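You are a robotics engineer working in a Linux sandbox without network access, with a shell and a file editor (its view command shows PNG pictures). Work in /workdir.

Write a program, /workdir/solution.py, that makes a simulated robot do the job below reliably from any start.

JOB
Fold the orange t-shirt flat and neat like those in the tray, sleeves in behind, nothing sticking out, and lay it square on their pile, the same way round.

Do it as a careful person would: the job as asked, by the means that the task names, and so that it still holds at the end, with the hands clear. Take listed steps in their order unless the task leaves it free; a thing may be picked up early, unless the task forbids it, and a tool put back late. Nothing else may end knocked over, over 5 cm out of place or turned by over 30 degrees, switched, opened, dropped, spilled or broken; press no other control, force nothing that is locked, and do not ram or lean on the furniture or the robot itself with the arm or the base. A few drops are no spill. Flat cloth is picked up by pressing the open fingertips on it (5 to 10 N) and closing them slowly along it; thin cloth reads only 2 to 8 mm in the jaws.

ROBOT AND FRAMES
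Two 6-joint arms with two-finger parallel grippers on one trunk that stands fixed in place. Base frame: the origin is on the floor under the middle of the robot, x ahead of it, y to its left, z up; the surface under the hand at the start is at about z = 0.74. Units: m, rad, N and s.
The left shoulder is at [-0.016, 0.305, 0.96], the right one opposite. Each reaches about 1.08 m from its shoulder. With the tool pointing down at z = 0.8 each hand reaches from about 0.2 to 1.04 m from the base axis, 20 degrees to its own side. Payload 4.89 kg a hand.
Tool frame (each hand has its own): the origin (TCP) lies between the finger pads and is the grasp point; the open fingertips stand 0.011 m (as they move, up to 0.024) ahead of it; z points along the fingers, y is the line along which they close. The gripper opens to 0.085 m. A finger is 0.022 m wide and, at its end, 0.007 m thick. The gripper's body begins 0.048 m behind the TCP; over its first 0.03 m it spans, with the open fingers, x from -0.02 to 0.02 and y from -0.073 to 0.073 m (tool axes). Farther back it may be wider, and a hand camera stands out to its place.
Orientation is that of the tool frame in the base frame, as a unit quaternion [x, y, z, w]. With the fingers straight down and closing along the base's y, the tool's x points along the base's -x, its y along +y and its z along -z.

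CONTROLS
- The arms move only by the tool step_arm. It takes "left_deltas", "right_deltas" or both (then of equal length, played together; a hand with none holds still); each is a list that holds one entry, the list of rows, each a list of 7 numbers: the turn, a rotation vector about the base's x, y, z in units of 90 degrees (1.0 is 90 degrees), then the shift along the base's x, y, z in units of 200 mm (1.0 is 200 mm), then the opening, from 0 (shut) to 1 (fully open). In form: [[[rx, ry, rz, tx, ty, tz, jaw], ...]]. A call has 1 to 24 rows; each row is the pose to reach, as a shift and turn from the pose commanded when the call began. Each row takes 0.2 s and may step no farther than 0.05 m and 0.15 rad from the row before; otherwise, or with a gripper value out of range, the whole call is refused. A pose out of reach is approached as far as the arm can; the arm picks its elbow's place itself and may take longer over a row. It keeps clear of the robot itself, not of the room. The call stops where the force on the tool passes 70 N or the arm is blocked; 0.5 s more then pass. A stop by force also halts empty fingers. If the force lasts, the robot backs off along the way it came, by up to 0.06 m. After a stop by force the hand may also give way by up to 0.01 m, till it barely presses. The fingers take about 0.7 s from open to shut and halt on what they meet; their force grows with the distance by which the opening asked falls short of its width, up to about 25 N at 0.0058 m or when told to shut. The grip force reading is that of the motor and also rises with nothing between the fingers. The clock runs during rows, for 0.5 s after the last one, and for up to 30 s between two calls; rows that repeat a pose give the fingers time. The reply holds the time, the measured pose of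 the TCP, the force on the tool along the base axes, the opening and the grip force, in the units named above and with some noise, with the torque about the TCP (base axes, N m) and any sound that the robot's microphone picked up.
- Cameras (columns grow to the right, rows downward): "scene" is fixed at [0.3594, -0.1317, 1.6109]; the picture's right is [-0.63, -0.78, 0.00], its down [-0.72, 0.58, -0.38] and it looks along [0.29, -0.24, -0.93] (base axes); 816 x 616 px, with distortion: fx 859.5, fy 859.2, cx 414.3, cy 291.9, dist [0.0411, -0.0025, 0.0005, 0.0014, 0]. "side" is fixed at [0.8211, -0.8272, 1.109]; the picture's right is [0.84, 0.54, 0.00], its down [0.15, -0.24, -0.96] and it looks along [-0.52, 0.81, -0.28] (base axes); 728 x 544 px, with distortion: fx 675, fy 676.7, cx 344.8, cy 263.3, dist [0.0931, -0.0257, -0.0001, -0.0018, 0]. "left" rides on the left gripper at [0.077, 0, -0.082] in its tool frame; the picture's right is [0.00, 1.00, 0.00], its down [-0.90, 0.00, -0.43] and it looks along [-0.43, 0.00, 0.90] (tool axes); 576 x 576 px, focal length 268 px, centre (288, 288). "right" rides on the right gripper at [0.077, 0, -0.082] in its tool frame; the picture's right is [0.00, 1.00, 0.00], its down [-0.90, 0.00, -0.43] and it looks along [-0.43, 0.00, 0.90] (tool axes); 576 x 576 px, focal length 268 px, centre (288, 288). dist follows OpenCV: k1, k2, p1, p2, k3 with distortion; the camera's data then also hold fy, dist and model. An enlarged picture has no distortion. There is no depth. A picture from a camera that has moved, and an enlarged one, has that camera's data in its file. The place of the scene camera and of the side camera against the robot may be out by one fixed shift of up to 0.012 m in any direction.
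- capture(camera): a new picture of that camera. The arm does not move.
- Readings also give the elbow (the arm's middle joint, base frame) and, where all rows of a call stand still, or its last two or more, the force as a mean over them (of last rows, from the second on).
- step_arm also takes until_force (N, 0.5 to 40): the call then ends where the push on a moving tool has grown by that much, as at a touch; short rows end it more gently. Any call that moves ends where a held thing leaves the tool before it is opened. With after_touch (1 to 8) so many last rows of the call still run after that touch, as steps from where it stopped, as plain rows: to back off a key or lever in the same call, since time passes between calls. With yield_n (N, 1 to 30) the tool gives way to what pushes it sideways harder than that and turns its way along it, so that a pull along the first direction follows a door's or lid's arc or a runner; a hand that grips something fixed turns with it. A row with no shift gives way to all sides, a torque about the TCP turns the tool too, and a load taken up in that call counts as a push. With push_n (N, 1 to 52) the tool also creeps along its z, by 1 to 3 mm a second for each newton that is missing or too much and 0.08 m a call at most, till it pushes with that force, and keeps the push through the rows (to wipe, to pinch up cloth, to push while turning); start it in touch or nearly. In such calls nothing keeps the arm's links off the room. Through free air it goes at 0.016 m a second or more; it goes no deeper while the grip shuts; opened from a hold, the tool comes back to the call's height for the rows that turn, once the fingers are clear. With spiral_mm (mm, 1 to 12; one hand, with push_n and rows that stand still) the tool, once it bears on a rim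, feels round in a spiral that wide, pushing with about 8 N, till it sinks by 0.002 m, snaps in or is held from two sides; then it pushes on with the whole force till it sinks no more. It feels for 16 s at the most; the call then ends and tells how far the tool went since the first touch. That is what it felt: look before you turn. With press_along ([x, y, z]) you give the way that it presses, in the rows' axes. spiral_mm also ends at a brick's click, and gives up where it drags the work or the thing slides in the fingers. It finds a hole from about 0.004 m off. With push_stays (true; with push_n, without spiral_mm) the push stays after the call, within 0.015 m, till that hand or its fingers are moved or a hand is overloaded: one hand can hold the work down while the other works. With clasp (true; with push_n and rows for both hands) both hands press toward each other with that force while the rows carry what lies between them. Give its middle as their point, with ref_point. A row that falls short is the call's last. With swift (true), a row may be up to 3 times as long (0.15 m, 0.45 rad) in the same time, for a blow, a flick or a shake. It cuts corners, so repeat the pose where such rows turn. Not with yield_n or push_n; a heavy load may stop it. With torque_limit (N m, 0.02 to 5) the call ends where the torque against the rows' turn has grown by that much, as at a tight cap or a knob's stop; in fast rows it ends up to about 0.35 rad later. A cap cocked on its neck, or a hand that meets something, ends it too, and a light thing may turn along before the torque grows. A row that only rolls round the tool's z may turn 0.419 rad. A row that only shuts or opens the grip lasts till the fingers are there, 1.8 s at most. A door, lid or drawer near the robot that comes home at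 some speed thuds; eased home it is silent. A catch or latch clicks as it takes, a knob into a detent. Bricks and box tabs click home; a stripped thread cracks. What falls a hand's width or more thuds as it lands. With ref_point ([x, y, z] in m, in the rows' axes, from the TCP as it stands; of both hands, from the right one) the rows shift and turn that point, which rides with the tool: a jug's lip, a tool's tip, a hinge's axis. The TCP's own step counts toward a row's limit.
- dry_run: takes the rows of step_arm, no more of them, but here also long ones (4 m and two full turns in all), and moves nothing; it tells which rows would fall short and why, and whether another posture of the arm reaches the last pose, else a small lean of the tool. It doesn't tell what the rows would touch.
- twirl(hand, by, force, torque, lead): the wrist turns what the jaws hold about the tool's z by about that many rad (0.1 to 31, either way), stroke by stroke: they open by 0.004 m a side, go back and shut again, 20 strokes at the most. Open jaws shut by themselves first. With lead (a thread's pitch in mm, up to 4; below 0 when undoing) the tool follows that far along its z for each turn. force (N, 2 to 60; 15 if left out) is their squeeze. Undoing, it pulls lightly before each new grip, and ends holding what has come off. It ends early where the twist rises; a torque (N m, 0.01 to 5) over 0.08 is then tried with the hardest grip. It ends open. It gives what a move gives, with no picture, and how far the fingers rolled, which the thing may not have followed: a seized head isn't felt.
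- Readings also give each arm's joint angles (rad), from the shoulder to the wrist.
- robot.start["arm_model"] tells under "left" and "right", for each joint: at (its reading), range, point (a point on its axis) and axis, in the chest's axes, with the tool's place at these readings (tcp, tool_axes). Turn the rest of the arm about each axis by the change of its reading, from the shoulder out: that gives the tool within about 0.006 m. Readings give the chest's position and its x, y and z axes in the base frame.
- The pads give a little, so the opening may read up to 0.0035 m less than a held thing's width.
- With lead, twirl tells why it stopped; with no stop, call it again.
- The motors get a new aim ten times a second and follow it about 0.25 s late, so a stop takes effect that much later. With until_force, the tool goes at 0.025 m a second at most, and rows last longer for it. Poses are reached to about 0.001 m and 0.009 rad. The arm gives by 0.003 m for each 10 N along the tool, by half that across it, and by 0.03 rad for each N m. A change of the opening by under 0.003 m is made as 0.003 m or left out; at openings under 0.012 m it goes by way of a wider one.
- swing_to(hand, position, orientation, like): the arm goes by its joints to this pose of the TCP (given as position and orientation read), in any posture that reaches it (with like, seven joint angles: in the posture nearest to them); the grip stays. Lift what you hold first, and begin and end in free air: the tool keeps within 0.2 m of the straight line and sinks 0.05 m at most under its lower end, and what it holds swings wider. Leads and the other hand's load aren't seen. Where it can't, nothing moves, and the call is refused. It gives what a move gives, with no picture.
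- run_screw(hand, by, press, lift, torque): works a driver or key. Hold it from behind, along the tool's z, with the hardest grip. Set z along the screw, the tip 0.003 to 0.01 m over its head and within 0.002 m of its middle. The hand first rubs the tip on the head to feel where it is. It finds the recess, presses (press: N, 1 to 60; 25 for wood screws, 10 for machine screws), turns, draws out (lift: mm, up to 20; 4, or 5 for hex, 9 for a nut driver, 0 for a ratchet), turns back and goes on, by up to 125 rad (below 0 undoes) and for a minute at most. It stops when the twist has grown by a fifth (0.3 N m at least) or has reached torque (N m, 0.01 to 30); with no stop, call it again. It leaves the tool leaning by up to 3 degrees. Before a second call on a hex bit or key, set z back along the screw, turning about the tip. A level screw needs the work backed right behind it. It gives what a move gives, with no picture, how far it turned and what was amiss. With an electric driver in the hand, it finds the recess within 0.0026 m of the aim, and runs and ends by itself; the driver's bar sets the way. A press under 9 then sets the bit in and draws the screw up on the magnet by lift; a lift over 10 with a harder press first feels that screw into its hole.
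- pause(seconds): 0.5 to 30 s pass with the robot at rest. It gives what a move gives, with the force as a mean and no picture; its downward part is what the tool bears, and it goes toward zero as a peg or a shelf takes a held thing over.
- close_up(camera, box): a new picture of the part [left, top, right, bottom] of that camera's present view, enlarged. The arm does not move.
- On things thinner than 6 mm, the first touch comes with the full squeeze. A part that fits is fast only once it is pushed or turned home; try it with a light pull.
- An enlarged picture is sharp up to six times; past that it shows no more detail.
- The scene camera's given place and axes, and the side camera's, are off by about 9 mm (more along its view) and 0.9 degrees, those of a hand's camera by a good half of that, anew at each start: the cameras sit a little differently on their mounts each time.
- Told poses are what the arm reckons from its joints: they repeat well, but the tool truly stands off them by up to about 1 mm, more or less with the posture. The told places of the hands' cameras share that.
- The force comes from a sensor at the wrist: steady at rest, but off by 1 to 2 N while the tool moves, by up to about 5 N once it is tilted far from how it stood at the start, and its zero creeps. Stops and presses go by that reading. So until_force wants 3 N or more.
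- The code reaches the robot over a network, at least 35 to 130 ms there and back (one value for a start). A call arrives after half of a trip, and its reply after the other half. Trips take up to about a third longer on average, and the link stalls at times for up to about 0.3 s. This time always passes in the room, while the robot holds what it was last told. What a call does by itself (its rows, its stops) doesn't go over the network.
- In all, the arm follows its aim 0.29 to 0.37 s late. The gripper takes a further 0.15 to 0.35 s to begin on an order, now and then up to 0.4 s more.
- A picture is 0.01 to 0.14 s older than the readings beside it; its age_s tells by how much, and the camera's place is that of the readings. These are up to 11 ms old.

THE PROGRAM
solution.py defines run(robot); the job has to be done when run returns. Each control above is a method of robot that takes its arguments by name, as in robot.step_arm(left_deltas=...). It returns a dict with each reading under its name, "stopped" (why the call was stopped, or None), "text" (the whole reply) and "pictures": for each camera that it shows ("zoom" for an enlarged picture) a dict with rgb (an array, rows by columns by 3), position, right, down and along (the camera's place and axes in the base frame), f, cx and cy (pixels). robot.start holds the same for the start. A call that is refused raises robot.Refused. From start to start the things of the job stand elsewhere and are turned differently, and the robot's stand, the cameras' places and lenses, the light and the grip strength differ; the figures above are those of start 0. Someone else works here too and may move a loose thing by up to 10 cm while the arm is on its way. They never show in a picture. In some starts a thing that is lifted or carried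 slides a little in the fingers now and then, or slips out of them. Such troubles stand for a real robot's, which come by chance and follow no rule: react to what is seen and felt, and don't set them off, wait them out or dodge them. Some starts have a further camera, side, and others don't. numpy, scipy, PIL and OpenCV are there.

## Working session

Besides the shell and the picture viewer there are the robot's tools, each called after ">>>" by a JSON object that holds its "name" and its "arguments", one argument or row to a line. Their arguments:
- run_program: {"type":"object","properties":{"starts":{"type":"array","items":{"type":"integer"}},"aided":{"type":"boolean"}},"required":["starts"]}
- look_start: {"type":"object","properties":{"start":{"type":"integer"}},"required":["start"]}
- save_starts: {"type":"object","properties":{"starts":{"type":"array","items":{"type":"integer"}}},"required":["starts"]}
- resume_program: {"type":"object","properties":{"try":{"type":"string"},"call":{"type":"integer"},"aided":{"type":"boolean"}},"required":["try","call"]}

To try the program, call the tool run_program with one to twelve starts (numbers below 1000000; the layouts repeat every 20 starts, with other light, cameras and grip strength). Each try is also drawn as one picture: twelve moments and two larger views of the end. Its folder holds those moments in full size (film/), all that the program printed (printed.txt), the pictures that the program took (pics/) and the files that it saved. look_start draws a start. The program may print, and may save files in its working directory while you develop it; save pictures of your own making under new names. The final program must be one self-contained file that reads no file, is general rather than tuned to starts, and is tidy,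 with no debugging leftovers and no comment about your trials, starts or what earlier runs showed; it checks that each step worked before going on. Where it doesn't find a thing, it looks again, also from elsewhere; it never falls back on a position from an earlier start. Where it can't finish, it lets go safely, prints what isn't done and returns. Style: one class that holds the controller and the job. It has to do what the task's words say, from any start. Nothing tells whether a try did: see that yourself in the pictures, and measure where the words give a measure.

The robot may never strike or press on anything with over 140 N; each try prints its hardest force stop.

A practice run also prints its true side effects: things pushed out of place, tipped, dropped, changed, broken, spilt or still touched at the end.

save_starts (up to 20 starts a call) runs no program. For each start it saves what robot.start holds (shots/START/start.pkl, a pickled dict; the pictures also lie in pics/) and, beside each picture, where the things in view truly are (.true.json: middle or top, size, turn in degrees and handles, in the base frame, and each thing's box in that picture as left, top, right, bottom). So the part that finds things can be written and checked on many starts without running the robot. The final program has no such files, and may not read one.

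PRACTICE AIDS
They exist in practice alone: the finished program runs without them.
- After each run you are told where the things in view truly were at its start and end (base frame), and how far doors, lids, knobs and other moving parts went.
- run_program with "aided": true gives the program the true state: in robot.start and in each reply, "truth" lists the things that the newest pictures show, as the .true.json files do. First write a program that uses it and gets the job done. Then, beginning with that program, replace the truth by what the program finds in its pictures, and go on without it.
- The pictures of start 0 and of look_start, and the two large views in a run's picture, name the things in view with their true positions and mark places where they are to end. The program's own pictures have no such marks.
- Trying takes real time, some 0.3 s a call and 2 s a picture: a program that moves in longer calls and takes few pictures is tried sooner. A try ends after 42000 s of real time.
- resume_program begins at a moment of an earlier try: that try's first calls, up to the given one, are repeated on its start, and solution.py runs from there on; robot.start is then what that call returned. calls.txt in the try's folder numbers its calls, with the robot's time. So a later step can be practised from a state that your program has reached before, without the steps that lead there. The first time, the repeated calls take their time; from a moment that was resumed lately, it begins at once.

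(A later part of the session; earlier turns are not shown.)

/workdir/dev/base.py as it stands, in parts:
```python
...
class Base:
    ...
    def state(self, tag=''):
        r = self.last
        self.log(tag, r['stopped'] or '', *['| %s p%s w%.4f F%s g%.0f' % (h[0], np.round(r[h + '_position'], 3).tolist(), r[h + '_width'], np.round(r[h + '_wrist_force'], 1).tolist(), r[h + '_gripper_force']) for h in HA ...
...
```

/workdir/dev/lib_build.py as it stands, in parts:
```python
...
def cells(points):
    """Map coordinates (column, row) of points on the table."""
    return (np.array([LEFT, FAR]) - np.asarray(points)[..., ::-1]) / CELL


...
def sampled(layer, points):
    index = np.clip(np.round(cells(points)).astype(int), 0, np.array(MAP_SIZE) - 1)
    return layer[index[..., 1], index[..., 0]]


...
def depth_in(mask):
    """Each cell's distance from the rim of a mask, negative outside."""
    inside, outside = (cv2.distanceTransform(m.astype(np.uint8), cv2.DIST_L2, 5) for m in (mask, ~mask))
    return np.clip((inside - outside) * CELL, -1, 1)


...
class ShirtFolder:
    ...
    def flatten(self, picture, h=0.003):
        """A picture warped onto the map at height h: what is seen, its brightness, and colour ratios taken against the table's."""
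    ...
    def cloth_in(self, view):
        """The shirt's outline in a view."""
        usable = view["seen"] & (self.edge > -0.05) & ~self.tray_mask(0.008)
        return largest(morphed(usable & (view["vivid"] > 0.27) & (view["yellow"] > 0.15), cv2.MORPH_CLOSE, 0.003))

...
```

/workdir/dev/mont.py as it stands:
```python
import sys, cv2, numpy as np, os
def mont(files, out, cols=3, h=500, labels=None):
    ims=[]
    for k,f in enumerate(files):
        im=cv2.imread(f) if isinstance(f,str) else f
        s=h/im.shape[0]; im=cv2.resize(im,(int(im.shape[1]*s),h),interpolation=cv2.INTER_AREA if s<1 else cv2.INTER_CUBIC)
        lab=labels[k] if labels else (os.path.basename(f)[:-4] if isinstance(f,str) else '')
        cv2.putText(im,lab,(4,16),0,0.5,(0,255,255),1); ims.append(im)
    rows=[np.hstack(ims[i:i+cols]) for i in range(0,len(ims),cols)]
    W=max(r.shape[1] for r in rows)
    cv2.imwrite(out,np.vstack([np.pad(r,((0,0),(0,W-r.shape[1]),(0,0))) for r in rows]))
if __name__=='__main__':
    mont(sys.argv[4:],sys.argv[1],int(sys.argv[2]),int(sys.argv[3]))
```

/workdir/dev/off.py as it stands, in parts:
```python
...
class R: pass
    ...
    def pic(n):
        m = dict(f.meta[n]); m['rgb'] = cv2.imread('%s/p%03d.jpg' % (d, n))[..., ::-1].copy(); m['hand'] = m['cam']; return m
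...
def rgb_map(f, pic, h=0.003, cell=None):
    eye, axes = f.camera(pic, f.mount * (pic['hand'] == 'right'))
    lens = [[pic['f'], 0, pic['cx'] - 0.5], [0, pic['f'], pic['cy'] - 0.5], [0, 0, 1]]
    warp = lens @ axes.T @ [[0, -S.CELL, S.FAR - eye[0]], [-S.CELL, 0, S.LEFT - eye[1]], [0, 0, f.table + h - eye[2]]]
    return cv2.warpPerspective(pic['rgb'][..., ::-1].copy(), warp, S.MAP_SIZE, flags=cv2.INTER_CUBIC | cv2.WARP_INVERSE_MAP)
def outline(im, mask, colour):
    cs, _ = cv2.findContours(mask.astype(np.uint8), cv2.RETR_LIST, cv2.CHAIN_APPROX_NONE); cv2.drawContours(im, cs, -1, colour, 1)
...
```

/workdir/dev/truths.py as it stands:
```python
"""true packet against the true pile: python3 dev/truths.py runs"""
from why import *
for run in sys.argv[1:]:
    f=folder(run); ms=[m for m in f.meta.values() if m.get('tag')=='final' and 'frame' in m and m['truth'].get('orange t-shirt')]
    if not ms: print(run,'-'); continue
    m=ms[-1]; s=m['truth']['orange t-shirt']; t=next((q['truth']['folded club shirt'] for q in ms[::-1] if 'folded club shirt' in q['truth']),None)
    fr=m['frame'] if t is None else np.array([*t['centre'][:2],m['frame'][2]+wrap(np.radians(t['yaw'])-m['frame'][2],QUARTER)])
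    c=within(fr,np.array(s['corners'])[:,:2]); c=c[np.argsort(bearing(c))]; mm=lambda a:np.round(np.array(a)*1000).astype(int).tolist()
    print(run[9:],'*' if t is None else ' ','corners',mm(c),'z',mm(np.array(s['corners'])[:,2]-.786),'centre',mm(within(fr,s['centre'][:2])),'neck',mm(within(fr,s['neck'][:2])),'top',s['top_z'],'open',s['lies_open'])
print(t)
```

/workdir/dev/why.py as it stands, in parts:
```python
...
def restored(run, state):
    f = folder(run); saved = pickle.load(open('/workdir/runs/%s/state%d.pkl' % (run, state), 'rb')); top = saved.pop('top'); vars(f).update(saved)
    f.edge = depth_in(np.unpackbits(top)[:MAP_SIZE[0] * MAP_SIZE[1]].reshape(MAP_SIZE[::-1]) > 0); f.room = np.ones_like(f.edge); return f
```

>>> {"name": "run_program", "arguments": {
  "starts": [441,443,444,445,446,447,449,451,453,454,456,458],
  "aided": true
}}

```text
start 441: the program ran to its end; ended at 782 s after 397 calls; force stops 0; side effects: none; picture: runs/038_start441/film.png
truly, at the start (base frame, m): orange t-shirt middle [0.461, -0.33, 0.775], its own corners (two of the hem, then the upper outer ends) [[0.542, -0.335, 0.742], [0.466, -0.353, 0.741], [0.444, -0.232, 0.741], [0.522, -0.403, 0.743]], the middle of its top edge [0.37, -0.277, 0.741], 17% lying open; folded club shirt middle [0.432, -0.684, 0.776], turned -75.0 degrees; folded club shirt middle [0.434, -0.686, 0.755], turned -77.0 degrees; shirt tray middle [0.432, -0.691, 0.747], turned -76.0 degrees; wash tub middle [0.741, -0.009, 0.782], turned -106.0 degrees
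truly, at the end (base frame, m): orange t-shirt middle [0.422, -0.683, 0.798], its own corners (two of the hem, then the upper outer ends) [[0.525, -0.639, 0.788], [0.52, -0.681, 0.788], [0.426, -0.632, 0.788], [0.443, -0.707, 0.8]], the middle of its top edge [0.54, -0.645, 0.797], 28% lying open; folded club shirt middle [0.431, -0.678, 0.776], turned -75.0 degrees; folded club shirt middle [0.433, -0.679, 0.755], turned -77.0 degrees; shirt tray middle [0.432, -0.684, 0.747], turned -76.0 degrees
tips ends cuff+cuff cuff+hem cuff+cuff hem+hem cuff+cuff hem+hem cuff+hem shoulder+shoulder waist+waist side stacked

start 443: the program ran to its end; ended at 1071 s after 544 calls; force stops 0; side effects: none; picture: runs/038_start443/film.png
truly, at the start (base frame, m): orange t-shirt middle [0.529, -0.46, 0.775], its own corners (two of the hem, then the upper outer ends) [[0.448, -0.456, 0.742], [0.524, -0.437, 0.741], [0.545, -0.558, 0.741], [0.468, -0.387, 0.743]], the middle of its top edge [0.62, -0.513, 0.741], 17% lying open
truly, at the end (base frame, m): orange t-shirt middle [0.51, -0.923, 0.799], its own corners (two of the hem, then the upper outer ends) [[0.62, -0.875, 0.788], [0.611, -0.936, 0.79], [0.52, -0.877, 0.787], [0.535, -0.935, 0.806]], the middle of its top edge [0.638, -0.923, 0.802], 28% lying open
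tips ends cuff+hem cuff+cuff hem+hem tips ends cuff+hem tips ends cuff+cuff hem+hem hem+shoulder shoulder+shoulder shoulder+shoulder shoulder+shoulder shoulder+shoulder shoulder+shoulder cuff+hem waist+waist side stacked

start 444: the program ran to its end; ended at 864 s after 438 calls; force stops 0; side effects: none; picture: runs/038_start444/film.png
truly, at the start (base frame, m): orange t-shirt middle [0.611, -0.28, 0.775], its own corners (two of the hem, then the upper outer ends) [[0.692, -0.285, 0.742], [0.616, -0.303, 0.741], [0.594, -0.182, 0.741], [0.672, -0.353, 0.743]], the middle of its top edge [0.52, -0.227, 0.741], 17% lying open; folded club shirt middle [0.568, -0.695, 0.776], turned -84.0 degrees; folded club shirt middle [0.571, -0.7, 0.755], turned -87.0 degrees; shirt tray middle [0.568, -0.702, 0.747], turned -85.0 degrees
truly, at the end (base frame, m): orange t-shirt middle [0.556, -0.688, 0.798], its own corners (two of the hem, then the upper outer ends) [[0.671, -0.634, 0.8], [0.668, -0.698, 0.788], [0.564, -0.636, 0.787], [0.565, -0.711, 0.803]], the middle of its top edge [0.665, -0.684, 0.801], 28% lying open; folded club shirt middle [0.566, -0.682, 0.776], turned -84.0 degrees; folded club shirt middle [0.569, -0.687, 0.755], turned -87.0 degrees; shirt tray middle [0.566, -0.689, 0.747], turned -86.0 degrees
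tips ends shoulder+shoulder waist+waist side stacked off tips tips ends cuff+hem shoulder+shoulder waist+waist side stacked

start 445: the program ran to its end; ended at 589 s after 305 calls; force stops 0; side effects: none; picture: runs/038_start445/film.png
truly, at the start (base frame, m): orange t-shirt middle [0.479, -0.41, 0.775], its own corners (two of the hem, then the upper outer ends) [[0.398, -0.405, 0.742], [0.474, -0.387, 0.741], [0.496, -0.508, 0.741], [0.418, -0.337, 0.743]], the middle of its top edge [0.57, -0.463, 0.741], 17% lying open; wash tub middle [0.767, -0.113, 0.782], turned -110.0 degrees
truly, at the end (base frame, m): orange t-shirt middle [0.452, -0.853, 0.798], its own corners (two of the hem, then the upper outer ends) [[0.57, -0.805, 0.787], [0.556, -0.858, 0.788], [0.45, -0.809, 0.787], [0.481, -0.891, 0.798]], the middle of its top edge [0.578, -0.846, 0.797], 28% lying open; folded club shirt middle [0.455, -0.848, 0.776], turned -86.0 degrees; folded club shirt middle [0.457, -0.854, 0.755], turned -88.0 degrees; shirt tray middle [0.455, -0.855, 0.747], turned -87.0 degrees
tips ends cuff+cuff hem+hem cuff+hem cuff+cuff waist+waist side stacked

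start 446: the program ran to its end; ended at 927 s after 443 calls; force stops 0; side effects: none; picture: runs/038_start446/film.png
truly, at the start (base frame, m): orange t-shirt middle [0.461, -0.43, 0.775], its own corners (two of the hem, then the upper outer ends) [[0.542, -0.435, 0.742], [0.466, -0.453, 0.741], [0.444, -0.332, 0.741], [0.522, -0.503, 0.743]], the middle of its top edge [0.37, -0.377, 0.741], 17% lying open
truly, at the end (base frame, m): orange t-shirt middle [0.417, -0.831, 0.798], its own corners (two of the hem, then the upper outer ends) [[0.537, -0.761, 0.789], [0.532, -0.815, 0.788], [0.42, -0.785, 0.788], [0.421, -0.85, 0.801]], the middle of its top edge [0.531, -0.797, 0.797], 28% lying open; folded club shirt middle [0.425, -0.826, 0.776], turned -75.0 degrees; folded club shirt middle [0.427, -0.827, 0.755], turned -78.0 degrees; shirt tray middle [0.425, -0.832, 0.747], turned -76.0 degrees
tips ends cuff+hem cuff+cuff hem+hem cuff+cuff cuff+hem cuff+cuff cuff+hem hem+hem cuff+cuff hem+hem waist+waist side stacked

start 447: the program ran to its end; ended at 1632 s after 785 calls; force stops 0; side effects: none; picture: runs/038_start447/film.png
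truly, at the start (base frame, m): orange t-shirt middle [0.661, -0.33, 0.775], its own corners (two of the hem, then the upper outer ends) [[0.742, -0.335, 0.742], [0.666, -0.353, 0.741], [0.644, -0.232, 0.741], [0.722, -0.403, 0.743]], the middle of its top edge [0.57, -0.277, 0.741], 17% lying open; folded club shirt middle [0.654, -0.756, 0.776], turned -101.0 degrees; folded club shirt middle [0.65, -0.77, 0.755], turned -104.0 degrees; shirt tray middle [0.651, -0.763, 0.747], turned -102.0 degrees
truly, at the end (base frame, m): orange t-shirt middle [0.644, -0.748, 0.799], its own corners (two of the hem, then the upper outer ends) [[0.755, -0.744, 0.788], [0.74, -0.802, 0.788], [0.671, -0.711, 0.787], [0.664, -0.788, 0.805]], the middle of its top edge [0.771, -0.773, 0.794], 28% lying open; folded club shirt middle [0.653, -0.745, 0.776], turned -102.0 degrees
tips tips ends cuff+cuff hem+hem cuff+cuff cuff+hem cuff+cuff hem+hem cuff+hem cuff+cuff waist+waist side stacked off tips ends cuff+hem cuff+cuff hem+hem shoulder+shoulder waist+waist tips ends cuff+cuff hem+hem shoulder+shoulder waist+waist side stacked

start 449: the program ran to its end; ended at 531 s after 281 calls; force stops 0; side effects: none; picture: runs/038_start449/film.png
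truly, at the start (base frame, m): orange t-shirt middle [0.579, -0.36, 0.775], its own corners (two of the hem, then the upper outer ends) [[0.498, -0.355, 0.742], [0.574, -0.337, 0.741], [0.596, -0.458, 0.741], [0.518, -0.287, 0.743]], the middle of its top edge [0.67, -0.413, 0.741], 17% lying open; folded club shirt middle [0.529, -0.78, 0.776], turned -83.0 degrees; folded club shirt middle [0.531, -0.783, 0.755], turned -86.0 degrees; shirt tray middle [0.529, -0.787, 0.747], turned -85.0 degrees; wash tub middle [0.846, -0.039, 0.782], turned -98.0 degrees
truly, at the end (base frame, m): orange t-shirt middle [0.51, -0.776, 0.799], its own corners (two of the hem, then the upper outer ends) [[0.638, -0.712, 0.788], [0.618, -0.761, 0.791], [0.489, -0.736, 0.787], [0.528, -0.763, 0.805]], the middle of its top edge [0.624, -0.787, 0.799], 28% lying open; folded club shirt middle [0.528, -0.773, 0.776], turned -83.0 degrees; folded club shirt middle [0.53, -0.777, 0.755], turned -86.0 degrees; shirt tray middle [0.528, -0.78, 0.747], turned -84.0 degrees
tips ends cuff+cuff cuff+hem hem+hem waist+waist side stacked

start 451: the program ran to its end; ended at 920 s after 456 calls; force stops 0; side effects: none; picture: runs/038_start451/film.png
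truly, at the start (base frame, m): orange t-shirt middle [0.561, -0.33, 0.775], its own corners (two of the hem, then the upper outer ends) [[0.642, -0.335, 0.742], [0.566, -0.353, 0.741], [0.544, -0.232, 0.741], [0.622, -0.403, 0.743]], the middle of its top edge [0.47, -0.277, 0.741], 17% lying open; folded club shirt middle [0.559, -0.775, 0.776], turned -80.0 degrees; folded club shirt middle [0.562, -0.776, 0.755], turned -83.0 degrees; shirt tray middle [0.559, -0.782, 0.747], turned -82.0 degrees; wash tub middle [0.846, 0.012, 0.782], turned -92.0 degrees
truly, at the end (base frame, m): orange t-shirt middle [0.55, -0.774, 0.799], its own corners (two of the hem, then the upper outer ends) [[0.661, -0.719, 0.788], [0.641, -0.773, 0.788], [0.552, -0.729, 0.787], [0.576, -0.812, 0.802]], the middle of its top edge [0.672, -0.75, 0.788], 27% lying open; folded club shirt middle [0.555, -0.766, 0.776], turned -81.0 degrees; folded club shirt middle [0.558, -0.767, 0.755], turned -83.0 degrees; shirt tray middle [0.555, -0.772, 0.747], turned -82.0 degrees
tips ends cuff+hem tips ends cuff+hem cuff+cuff waist+waist side stacked off tips ends waist+waist side stacked

start 453: the program ran to its end; ended at 765 s after 385 calls; force stops 0; side effects: none; picture: runs/038_start453/film.png
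truly, at the start (base frame, m): orange t-shirt middle [0.579, -0.36, 0.775], its own corners (two of the hem, then the upper outer ends) [[0.498, -0.355, 0.742], [0.574, -0.337, 0.741], [0.596, -0.458, 0.741], [0.518, -0.287, 0.743]], the middle of its top edge [0.67, -0.413, 0.741], 17% lying open; wash tub middle [0.852, -0.021, 0.782], turned -92.0 degrees
truly, at the end (base frame, m): orange t-shirt middle [0.553, -0.818, 0.797], its own corners (two of the hem, then the upper outer ends) [[0.668, -0.817, 0.788], [0.641, -0.859, 0.788], [0.589, -0.789, 0.787], [0.562, -0.859, 0.799]], the middle of its top edge [0.681, -0.848, 0.791], 29% lying open; folded club shirt middle [0.562, -0.817, 0.776], turned -106.0 degrees; folded club shirt middle [0.558, -0.826, 0.755], turned -108.0 degrees
tips ends cuff+cuff cuff+hem waist+waist tips ends cuff+hem shoulder+shoulder waist+waist waist+waist side stacked

start 454: the program ran to its end; ended at 463 s after 258 calls; force stops 0; side effects: none; picture: runs/038_start454/film.png
truly, at the start (base frame, m): orange t-shirt middle [0.561, -0.28, 0.775], its own corners (two of the hem, then the upper outer ends) [[0.642, -0.285, 0.742], [0.566, -0.303, 0.741], [0.544, -0.182, 0.741], [0.622, -0.353, 0.743]], the middle of its top edge [0.47, -0.227, 0.741], 17% lying open; folded club shirt middle [0.521, -0.673, 0.776], turned -82.0 degrees; folded club shirt middle [0.524, -0.676, 0.755], turned -85.0 degrees; shirt tray middle [0.521, -0.68, 0.747], turned -84.0 degrees
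truly, at the end (base frame, m): orange t-shirt middle [0.512, -0.67, 0.798], its own corners (two of the hem, then the upper outer ends) [[0.622, -0.634, 0.788], [0.615, -0.683, 0.788], [0.524, -0.626, 0.788], [0.536, -0.679, 0.803]], the middle of its top edge [0.641, -0.645, 0.794], 29% lying open; shirt tray middle [0.522, -0.672, 0.747], turned -83.0 degrees
tips ends shoulder+shoulder cuff+hem waist+waist side stacked

start 456: the program ran to its end; ended at 524 s after 282 calls; force stops 0; side effects: none; picture: runs/038_start456/film.png
truly, at the start (base frame, m): orange t-shirt middle [0.629, -0.41, 0.775], its own corners (two of the hem, then the upper outer ends) [[0.548, -0.406, 0.742], [0.624, -0.387, 0.741], [0.645, -0.508, 0.741], [0.568, -0.337, 0.743]], the middle of its top edge [0.72, -0.463, 0.741], 17% lying open
truly, at the end (base frame, m): orange t-shirt middle [0.568, -0.859, 0.797], its own corners (two of the hem, then the upper outer ends) [[0.676, -0.824, 0.788], [0.662, -0.883, 0.788], [0.601, -0.823, 0.788], [0.59, -0.885, 0.799]], the middle of its top edge [0.7, -0.845, 0.792], 30% lying open; folded club shirt middle [0.574, -0.853, 0.776], turned -87.0 degrees
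tips ends cuff+cuff hem+hem shoulder+shoulder waist+waist side stacked

start 458: the program ran to its end; ended at 907 s after 464 calls; force stops 0; side effects: none; picture: runs/038_start458/film.png
truly, at the start (base frame, m): orange t-shirt middle [0.579, -0.41, 0.775], its own corners (two of the hem, then the upper outer ends) [[0.498, -0.406, 0.742], [0.574, -0.387, 0.741], [0.595, -0.508, 0.741], [0.518, -0.337, 0.743]], the middle of its top edge [0.67, -0.463, 0.741], 17% lying open; folded club shirt middle [0.536, -0.777, 0.776], turned -96.0 degrees
truly, at the end (base frame, m): orange t-shirt middle [0.53, -0.776, 0.798], its own corners (two of the hem, then the upper outer ends) [[0.646, -0.76, 0.788], [0.634, -0.806, 0.788], [0.56, -0.73, 0.789], [0.557, -0.821, 0.796]], the middle of its top edge [0.656, -0.783, 0.788], 28% lying open; folded club shirt middle [0.54, -0.772, 0.776], turned -96.0 degrees; folded club shirt middle [0.537, -0.786, 0.755], turned -98.0 degrees; shirt tray middle [0.538, -0.779, 0.747], turned -97.0 degrees
tips ends cuff+cuff hem+hem cuff+hem shoulder+shoulder waist+waist side stacked off tips ends cuff+cuff waist+waist side stacked
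```

```bash
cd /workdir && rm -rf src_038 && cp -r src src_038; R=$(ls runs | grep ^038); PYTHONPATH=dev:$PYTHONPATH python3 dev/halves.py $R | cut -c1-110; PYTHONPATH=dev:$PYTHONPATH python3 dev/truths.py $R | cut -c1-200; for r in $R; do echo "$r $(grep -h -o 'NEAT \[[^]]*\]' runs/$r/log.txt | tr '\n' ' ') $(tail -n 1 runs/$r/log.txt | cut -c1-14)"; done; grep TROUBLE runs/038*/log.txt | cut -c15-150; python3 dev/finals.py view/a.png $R
```

```text
441 101 OK  slope -0.02 std 0.0007 mid 0.240 len 0.248 sides [-0.183  0.184] edge [0.03 0.35] hem [[230, 176],
443 154 OK  slope 0.02 std 0.0005 mid 0.238 len 0.250 sides [-0.18   0.182] edge [0.02 0.03] hem [[222, 169], 
444 52 OK  slope -0.02 std 0.0005 mid 0.235 len 0.254 sides [-0.179  0.181] edge [0.05 0.1 ] hem [[212, 174], 
444 116 OK  slope 0.04 std 0.0007 mid 0.246 len 0.253 sides [-0.188  0.18 ] edge [0.02 0.18] hem [[230, 155], 
445 73 OK  slope 0.01 std 0.0005 mid 0.237 len 0.248 sides [-0.183  0.182] edge [0.15 0.04] hem [[237, 164], [
446 115 OK  slope 0.04 std 0.0009 mid 0.242 len 0.249 sides [-0.184  0.178] edge [0.17 0.37] hem [[236, 161], 
447 109 OK  slope 0.02 std 0.0007 mid 0.238 len 0.252 sides [-0.187  0.182] edge [0.04 0.05] hem [[233, 174], 
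038_start447 180 no print
447 217 OK  slope 0.00 std 0.0010 mid 0.233 len 0.250 sides [-0.186  0.177] edge [0.2  0.03] hem [[221, 176], 
449 66 OK  slope 0.04 std 0.0009 mid 0.244 len 0.247 sides [-0.187  0.176] edge [0.03 0.09] hem [[240, 153], [
451 75 OK  slope -0.01 std 0.0006 mid 0.246 len 0.249 sides [-0.189  0.181] edge [0.02 0.26] hem [[203, 157], 
451 118 OK  slope -0.01 std 0.0004 mid 0.232 len 0.251 sides [-0.189  0.175] edge [0.26 0.03] hem [[230, 166],
453 59 rej slope 0.11 std 0.0012 mid 0.237 len 0.255 sides [-0.2  0.2] edge [0.04 0.09] hem [[239, 155], [191,
453 89 rej slope -0.05 std 0.0007 mid 0.022 len 0.391 sides [-0.168  0.172] edge [0.09 0.38] hem [[5, 172], [3
453 96 OK  slope -0.02 std 0.0005 mid 0.228 len 0.257 sides [-0.183  0.176] edge [0.02 0.14] hem [[224, 170], 
454 59 OK  slope -0.01 std 0.0006 mid 0.235 len 0.250 sides [-0.179  0.181] edge [0.06 0.17] hem [[224, 175], 
456 66 OK  slope -0.02 std 0.0017 mid 0.230 len 0.257 sides [-0.181  0.186] edge [0.13 0.02] hem [[224, 175], 
458 73 OK  slope 0.00 std 0.0010 mid 0.238 len 0.246 sides [-0.188  0.169] edge [0.01 0.09] hem [[232, 159], [
458 123 OK  slope -0.05 std 0.0006 mid 0.234 len 0.251 sides [-0.181  0.181] edge [0.01 0.08] hem [[218, 180],
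441   corners [[-123, -100], [108, -98], [117, 84], [-121, 92]] z [7, 13, 27, 17] centre [-10, -3] neck [114, 4] top 0.82 open 0.28
443 * corners [[-109, -104], [119, -93], [107, 98], [-123, 93]] z [6, 9, 27, 19] centre [-5, -1] neck [123, -1] top 0.823 open 0.28
444   corners [[-115, -99], [121, -98], [130, 91], [-119, 91]] z [5, -1, 19, 11] centre [-11, -5] neck [98, -12] top 0.82 open 0.28
445   corners [[-104, -104], [120, -85], [115, 107], [-122, 89]] z [-2, 5, 8, 21] centre [-5, 1] neck [121, 4] top 0.82 open 0.28
446   corners [[-108, -106], [119, -97], [125, 94], [-120, 95]] z [7, 2, 17, 14] centre [-9, -3] neck [110, 1] top 0.819 open 0.28
447   corners [[-106, -103], [103, -106], [104, 98], [-122, 93]] z [22, 15, 18, 12] centre [-8, -5] neck [121, -3] top 0.825 open 0.28
449   corners [[-132, -97], [112, -96], [122, 89], [-119, 97]] z [2, 5, 22, 19] centre [-18, -1] neck [94, -26] top 0.82 open 0.28
451   corners [[-93, -107], [107, -102], [106, 99], [-119, 93]] z [14, 16, 20, 3] centre [-6, -7] neck [118, -2] top 0.831 open 0.27
453   corners [[-125, -97], [106, -109], [101, 100], [-121, 93]] z [21, 25, 27, 14] centre [-8, -3] neck [123, 3] top 0.827 open 0.29
454   corners [[-121, -103], [101, -106], [110, 94], [-119, 100]] z [12, 19, 23, 26] centre [-11, -4] neck [121, 3] top 0.83 open 0.29
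456   corners [[-124, -102], [108, -112], [107, 102], [-125, 93]] z [11, 23, 23, 17] centre [-6, -6] neck [126, 1] top 0.816 open 0.3
458   corners [[-120, -93], [105, -98], [108, 102], [-118, 95]] z [17, 22, 26, 12] centre [-10, -5] neck [117, 1] top 0.823 open 0.28
{'name': 'folded club shirt', 'centre': [0.54, -0.772, 0.776], 'size': [0.215, 0.244, 0.021], 'yaw': -96.0, 'tilt': 0, 'foot_top_z': [0.766, 0.786]}
038_start441 NEAT [0.29 0.14 0.05 0.46 0.8 ]  [ 782.2  4017]
038_start443 NEAT [0.37 0.05 0.01 0.5  0.3 ]  [1070.6  5276]
038_start444 NEAT [0.27 0.18 0.37 0.5  0.48] NEAT [0.38 0.09 0.03 0.41 0.34]  [ 863.9  4563]
038_start445 NEAT [0.14 0.31 0.17 0.55 0.45]  [ 589.1  3134]
038_start446 NEAT [0.47 0.01 0.12 0.44 0.38]  [ 927.4  4779]
038_start447 NEAT [0.55 0.1  0.14 0.48 0.3 ] NEAT [0.04 0.22 0.08 0.52 0.44]  [1631.5  7232]
038_start449 NEAT [0.52 0.51 0.3  0.56 0.34]  [ 531.4  2900]
038_start451 NEAT [0.03 0.16 0.19 0.52 0.42] NEAT [0.18 0.49 0.08 0.55 0.87]  [ 920.1  4950]
038_start453 NEAT [0.07 0.47 0.27 0.51 0.43]  [ 765.3  4112]
038_start454 NEAT [0.14 0.19 0.21 0.44 0.36]  [ 463.1  2402]
038_start456 NEAT [0.15 0.44 0.14 0.72 0.69]  [ 524.2  2615]
038_start458 NEAT [0.16 0.04 0.06 0.35 0.75] NEAT [0.03 0.29 0.08 0.38 0.56]  [ 906.6  4670]
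443/log.txt:[ 726.1  4442] TROUBLE the shirt has moved
443/log.txt:[ 749.1  4471] TROUBLE the shirt has moved
443/log.txt:[ 775.9  4502] TROUBLE the shirt has moved
443/log.txt:[ 798.1  4531] TROUBLE the shirt has moved
443/log.txt:[ 825.3  4564] TROUBLE the shirt has moved
444/log.txt:[ 454.6  2546] TROUBLE a move was stopped: stopped in row 5 (right hand): the held thing left the tool; the commanded pose i
447/log.txt:[ 146.7   544] TROUBLE a move was stopped: stopped in row 5 (left hand): the held thing left the tool; the commanded pose is
447/log.txt:[1177.3  5738] TROUBLE a move was stopped: stopped in row 4 (left hand): the held thing left the tool; the commanded pose is
453/log.txt:[ 562.1  3382] TROUBLE the right hand holds too little cloth
```

View /workdir/view/a.png

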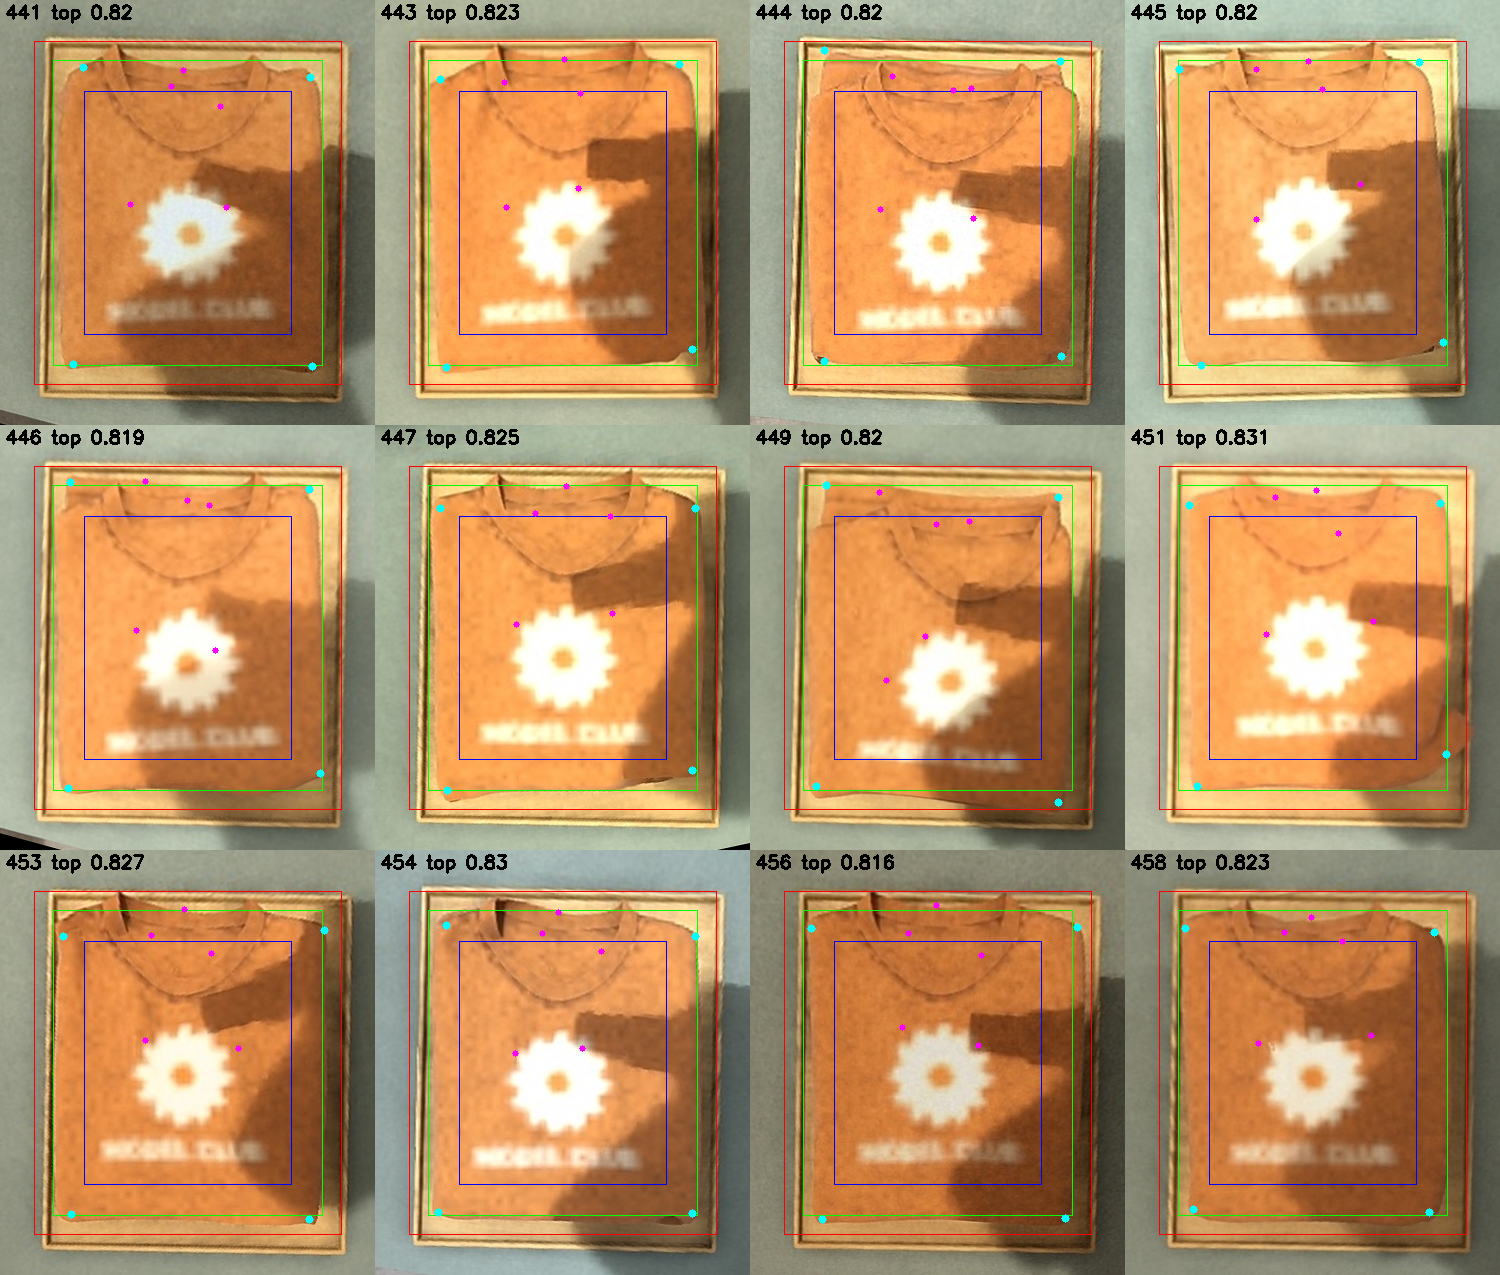

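```bash
cd /workdir && cat dev/lows.py; cat dev/off.py; grep -E "JUDGE|CHOSE|TROUBLE|hover" runs/038_start443/log.txt | sed -n '/ 7[01][0-9]\./,/ 8[5-9][0-9]\./p' | cut -c1-200 | head -n 24; python3 dev/lows.py 038_start451 038_start453 038_start454 038_start447 038_start449 038_start456
```

```text
"""the last low pictures of the packets: python3 dev/lows.py runs"""
import cv2,numpy as np,pickle,sys
ims=[]
for r in sys.argv[1:]:
    m=[x for x in pickle.load(open('/workdir/runs/%s/meta.pkl'%r,'rb'))['meta'] if x.get('tag')=='final' and x['cam']=='right']
    if m:
        im=cv2.imread('/workdir/runs/%s/p%03d.jpg'%(r,m[-1]['n']))[20:380,80:500]; cv2.putText(im,r[9:],(5,20),0,.6,(255,255,255),2); ims.append(im)
while len(ims)%4: ims.append(ims[0]*0)
cv2.imwrite('/workdir/view/a.png',np.vstack([np.hstack(ims[i:i+4]) for i in range(0,len(ims),4)]))
"""offline access to a run's pictures through the solution's vision code"""
import sys, pickle, cv2, numpy as np, importlib.util
sys.path.insert(0,'/workdir/dev')
from mont import mont
def load_solution(path='/workdir/solution.py'):
    spec = importlib.util.spec_from_file_location('sol', path); m = importlib.util.module_from_spec(spec); spec.loader.exec_module(m); return m
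import os
S = load_solution(os.environ.get('SOL', '/workdir/dev/lib_build.py'))
class R: pass
def folder(run):
    d = '/workdir/runs/' + run
    pk = pickle.load(open(d + '/meta.pkl', 'rb'))
    k = int(run.split('start')[-1].split('_')[0]) % 20
    r = R(); r.start = pickle.load(open('/workdir/shots/%d/start.pkl' % k, 'rb'))
    f = S.ShirtFolder(r); f.meta = {m['n']: m for m in pk['meta']}; f.dir = d; f.tint = pk['tint']
    last = pk['meta'][-1]; f.mount, f.table = last['mount'], last['table']
    def pic(n):
        m = dict(f.meta[n]); m['rgb'] = cv2.imread('%s/p%03d.jpg' % (d, n))[..., ::-1].copy(); m['hand'] = m['cam']; return m
    f.pic = pic
    return f
def feed(f, numbers):
    it = iter(numbers); f.photo = lambda *a, **k: f.pic(next(it))
def rgb_map(f, pic, h=0.003, cell=None):
    eye, axes = f.camera(pic, f.mount * (pic['hand'] == 'right'))
    lens = [[pic['f'], 0, pic['cx'] - 0.5], [0, pic['f'], pic['cy'] - 0.5], [0, 0, 1]]
    warp = lens @ axes.T @ [[0, -S.CELL, S.FAR - eye[0]], [-S.CELL, 0, S.LEFT - eye[1]], [0, 0, f.table + h - eye[2]]]
    return cv2.warpPerspective(pic['rgb'][..., ::-1].copy(), warp, S.MAP_SIZE, flags=cv2.INTER_CUBIC | cv2.WARP_INVERSE_MAP)
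def outline(im, mask, colour):
    cs, _ = cv2.findContours(mask.astype(np.uint8), cv2.RETR_LIST, cv2.CHAIN_APPROX_NONE); cv2.drawContours(im, cs, -1, colour, 1)
def in_frame(f, pic, frame, res=0.001, box=(-0.06, 0.54, -0.33, 0.33), h=0.003):
    """picture warped into a shirt frame: collar up"""
    eye, axes = f.camera(pic, f.mount * (pic['hand'] == 'right'))
    U, V = np.meshgrid(np.arange(box[1], box[0], -res), np.arange(box[3], box[2], -res), indexing='ij')
    P = np.dstack([S.placed(frame, np.dstack([U, V])), np.full_like(U, f.table + h)])
    d = (P - eye) @ axes
    uv = (d[..., :2] / d[..., 2:] * pic['f'] + [pic['cx'] - 0.5, pic['cy'] - 0.5]).astype(np.float32)
    im = cv2.remap(pic['rgb'][..., ::-1].copy(), uv[..., 0], uv[..., 1], cv2.INTER_CUBIC)
    to = lambda p: np.round(np.stack([(box[3] - np.asarray(p)[..., 1]) / res, (box[1] - np.asarray(p)[..., 0]) / res], -1)).astype(np.int32)
    return im, to
def maps(k):
    m=pickle.load(open('/workdir/dev/maps.pkl','rb'))[k]
    return {n:np.unpackbits(v)[:S.MAP_SIZE[0]*S.MAP_SIZE[1]].reshape(S.MAP_SIZE[::-1])>0 for n,v in m.items()}

def furnish(f, k):
    m = maps(k); f.edge = S.depth_in(m['top']); f.tray, f.tray_size = f.box(m["tray"], 0.0, "tray"); f.tray_size = f.tray_size - 0.016
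    f.room = -S.depth_in(S.hulls([p for p in S.patches(m['things']) if cv2.contourArea(p) * S.CELL ** 2 > 0.01])) - 0.01
[ 714.0  4425] JUDGE [ 0.72  -0.499  1.379] score 77 {'hem+1': 1.29, 'shoulder+1': 0.23, 'cuff+1': 0.32, 'shoulder-1': 0.82} print True waist False halved None
[ 714.0  4435] CHOSE shoulder and shoulder cost 0.00 from 168 end [ 0.88 -0.16] line 130 drag 40
[ 726.1  4442] PIC 106 hover corners [[0.6, -0.471, 0.742], [0.818, -0.49, 0.774], [0.791, -0.138, 0.75], [0.533, -0.096, 0.741]] neck [0.814, -0.043, 0.742] open 0.77 top 0.776
[ 726.1  4442] TROUBLE the shirt has moved
[ 737.6  4455] JUDGE [ 0.716 -0.495  1.361] score 76 {'shoulder+1': 0.12, 'cuff+1': 0.32, 'hem-1': 1.26, 'shoulder-1': 0.8} print True waist False halved None
[ 737.6  4464] CHOSE shoulder and shoulder cost 0.00 from 168 end [ 0.92 -0.14] line 130 drag 40
[ 749.1  4471] PIC 113 hover corners [[0.6, -0.471, 0.742], [0.818, -0.49, 0.774], [0.791, -0.138, 0.75], [0.533, -0.096, 0.741]] neck [0.814, -0.043, 0.742] open 0.77 top 0.776
[ 749.1  4471] TROUBLE the shirt has moved
[ 764.5  4486] JUDGE [ 0.718 -0.495  1.37 ] score 77 {'shoulder+1': 0.21, 'cuff+1': 0.32, 'shoulder-1': 0.81} print True waist False halved None
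[ 764.5  4495] CHOSE shoulder and shoulder cost 0.00 from 168 end [ 0.9  -0.14] line 130 drag 40
[ 775.9  4502] PIC 120 hover corners [[0.6, -0.471, 0.742], [0.818, -0.49, 0.774], [0.791, -0.138, 0.75], [0.533, -0.096, 0.741]] neck [0.814, -0.043, 0.742] open 0.77 top 0.776
[ 775.9  4502] TROUBLE the shirt has moved
[ 786.2  4514] JUDGE [ 0.718 -0.499  1.37 ] score 78 {'shoulder+1': 0.25, 'cuff+1': 0.4, 'shoulder-1': 0.75} print True waist False halved None
[ 786.2  4524] CHOSE shoulder and shoulder cost 0.00 from 168 end [ 0.9  -0.14] line 130 drag 40
[ 798.1  4531] PIC 127 hover corners [[0.6, -0.471, 0.742], [0.818, -0.49, 0.774], [0.791, -0.138, 0.75], [0.533, -0.096, 0.741]] neck [0.814, -0.043, 0.742] open 0.77 top 0.776
[ 798.1  4531] TROUBLE the shirt has moved
[ 812.7  4546] JUDGE [ 0.718 -0.495  1.37 ] score 77 {'shoulder+1': 0.21, 'cuff+1': 0.36, 'shoulder-1': 0.78} print True waist False halved None
[ 812.7  4556] CHOSE shoulder and shoulder cost 0.00 from 168 end [ 0.9  -0.14] line 130 drag 40
[ 825.3  4564] PIC 134 hover corners [[0.6, -0.471, 0.742], [0.818, -0.49, 0.774], [0.791, -0.138, 0.75], [0.533, -0.096, 0.741]] neck [0.814, -0.043, 0.742] open 0.77 top 0.776
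[ 825.3  4564] TROUBLE the shirt has moved
[ 836.5  4577] JUDGE [ 0.721 -0.499  1.379] score 78 {'hem+1': 1.15, 'shoulder+1': 0.22, 'cuff+1': 0.4, 'shoulder-1': 0.75} print True waist False halved None
[ 836.5  4587] CHOSE cuff and hem cost 0.00 from 95 end [ 0.44 -0.24] line 90 drag 180
[ 848.6  4594] PIC 141 hover corners [[0.6, -0.471, 0.742], [0.818, -0.49, 0.774], [0.791, -0.138, 0.75], [0.533, -0.096, 0.741]] neck [0.814, -0.043, 0.742] open 0.77 top 0.776
[ 885.5  4762] JUDGE [ 0.573 -0.47   1.361] score 101 {'hem+1': 0.32, 'shoulder+1': 0.24, 'cuff+1': 0.05, 'hem-1': 0.63, 'shoulder-1': 0.73, 'cuff-1': 0.13} print True waist True halved None
```

View /workdir/view/a.png

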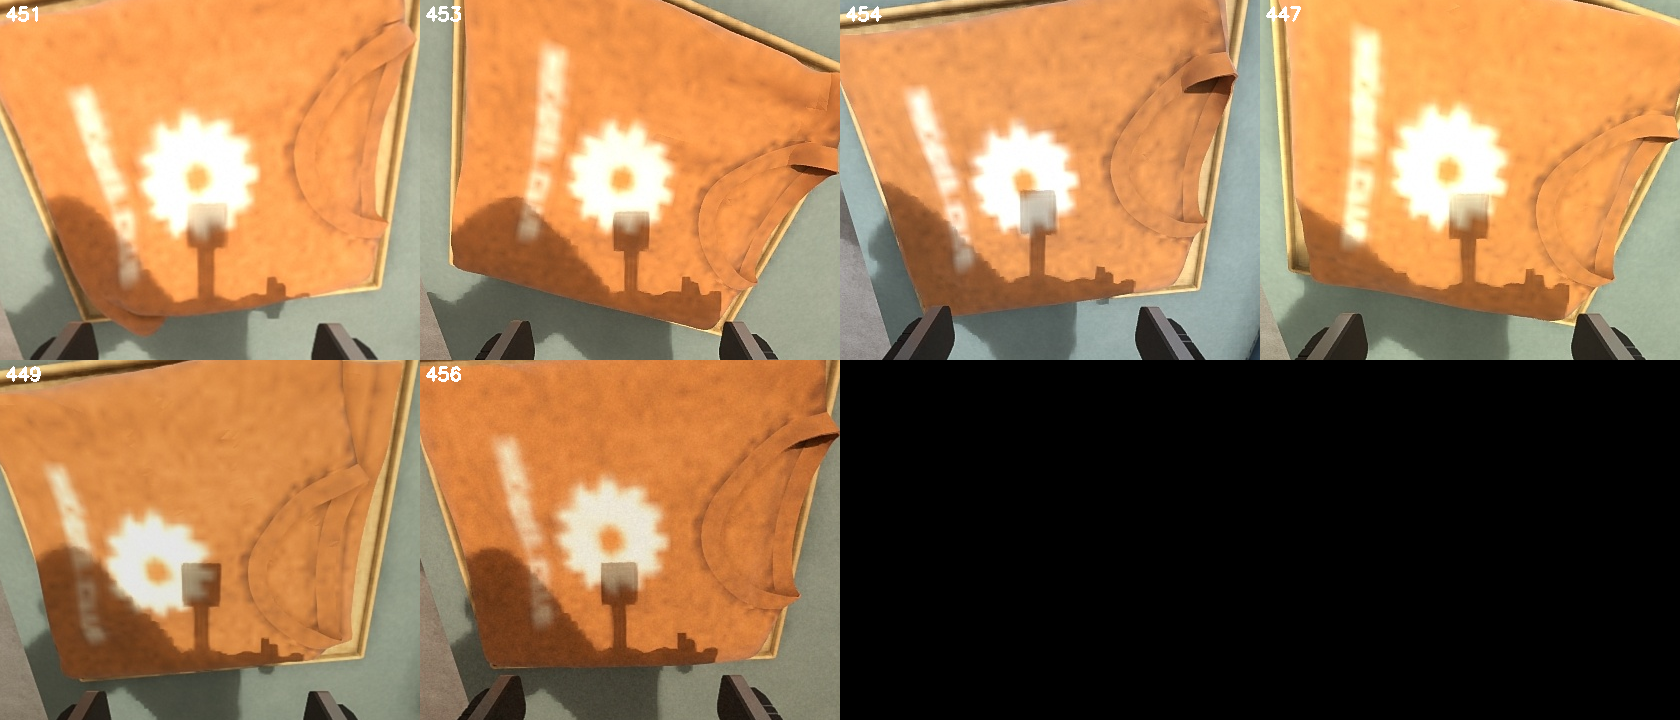

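```bash
cd /workdir && cat > dev/t13.py <<'EOF'
from why import *
run='038_start443'; import glob,re
st=sorted(int(re.search(r'state(\d+)',g).group(1)) for g in glob.glob('/workdir/runs/%s/state*.pkl'%run)); f=restored(run,st[1]); f.at['right']['jaw']=1
ims=[]
for n in (105,106):
    m=f.meta[n]; f.tray=m['tray']; v=f.flatten(f.pic(n)); c=f.cloth_in(v); im=rgb_map(f,f.pic(n)); outline(im,c,(0,255,0)); xy=f.meta[106]['xy']
    cv2.circle(im,tuple(cells(xy).astype(int).tolist()),3,(255,0,0),1); x,y=cells((.72,-.25)).astype(int); ims.append(cv2.resize(im[y-170:y+170,x-170:x+170],None,fx=2,fy=2))
    print(n,m.get('tag'),'depth at grip %.3f'%sampled(depth_in(c),xy),'seen',sampled(v['seen'],xy))
cv2.imwrite('view/b.png',np.hstack(ims))
EOF
PYTHONPATH=dev:$PYTHONPATH python3 dev/t13.py
```

```text
105 judge depth at grip -0.004 seen True
106 hover depth at grip -0.008 seen True
```

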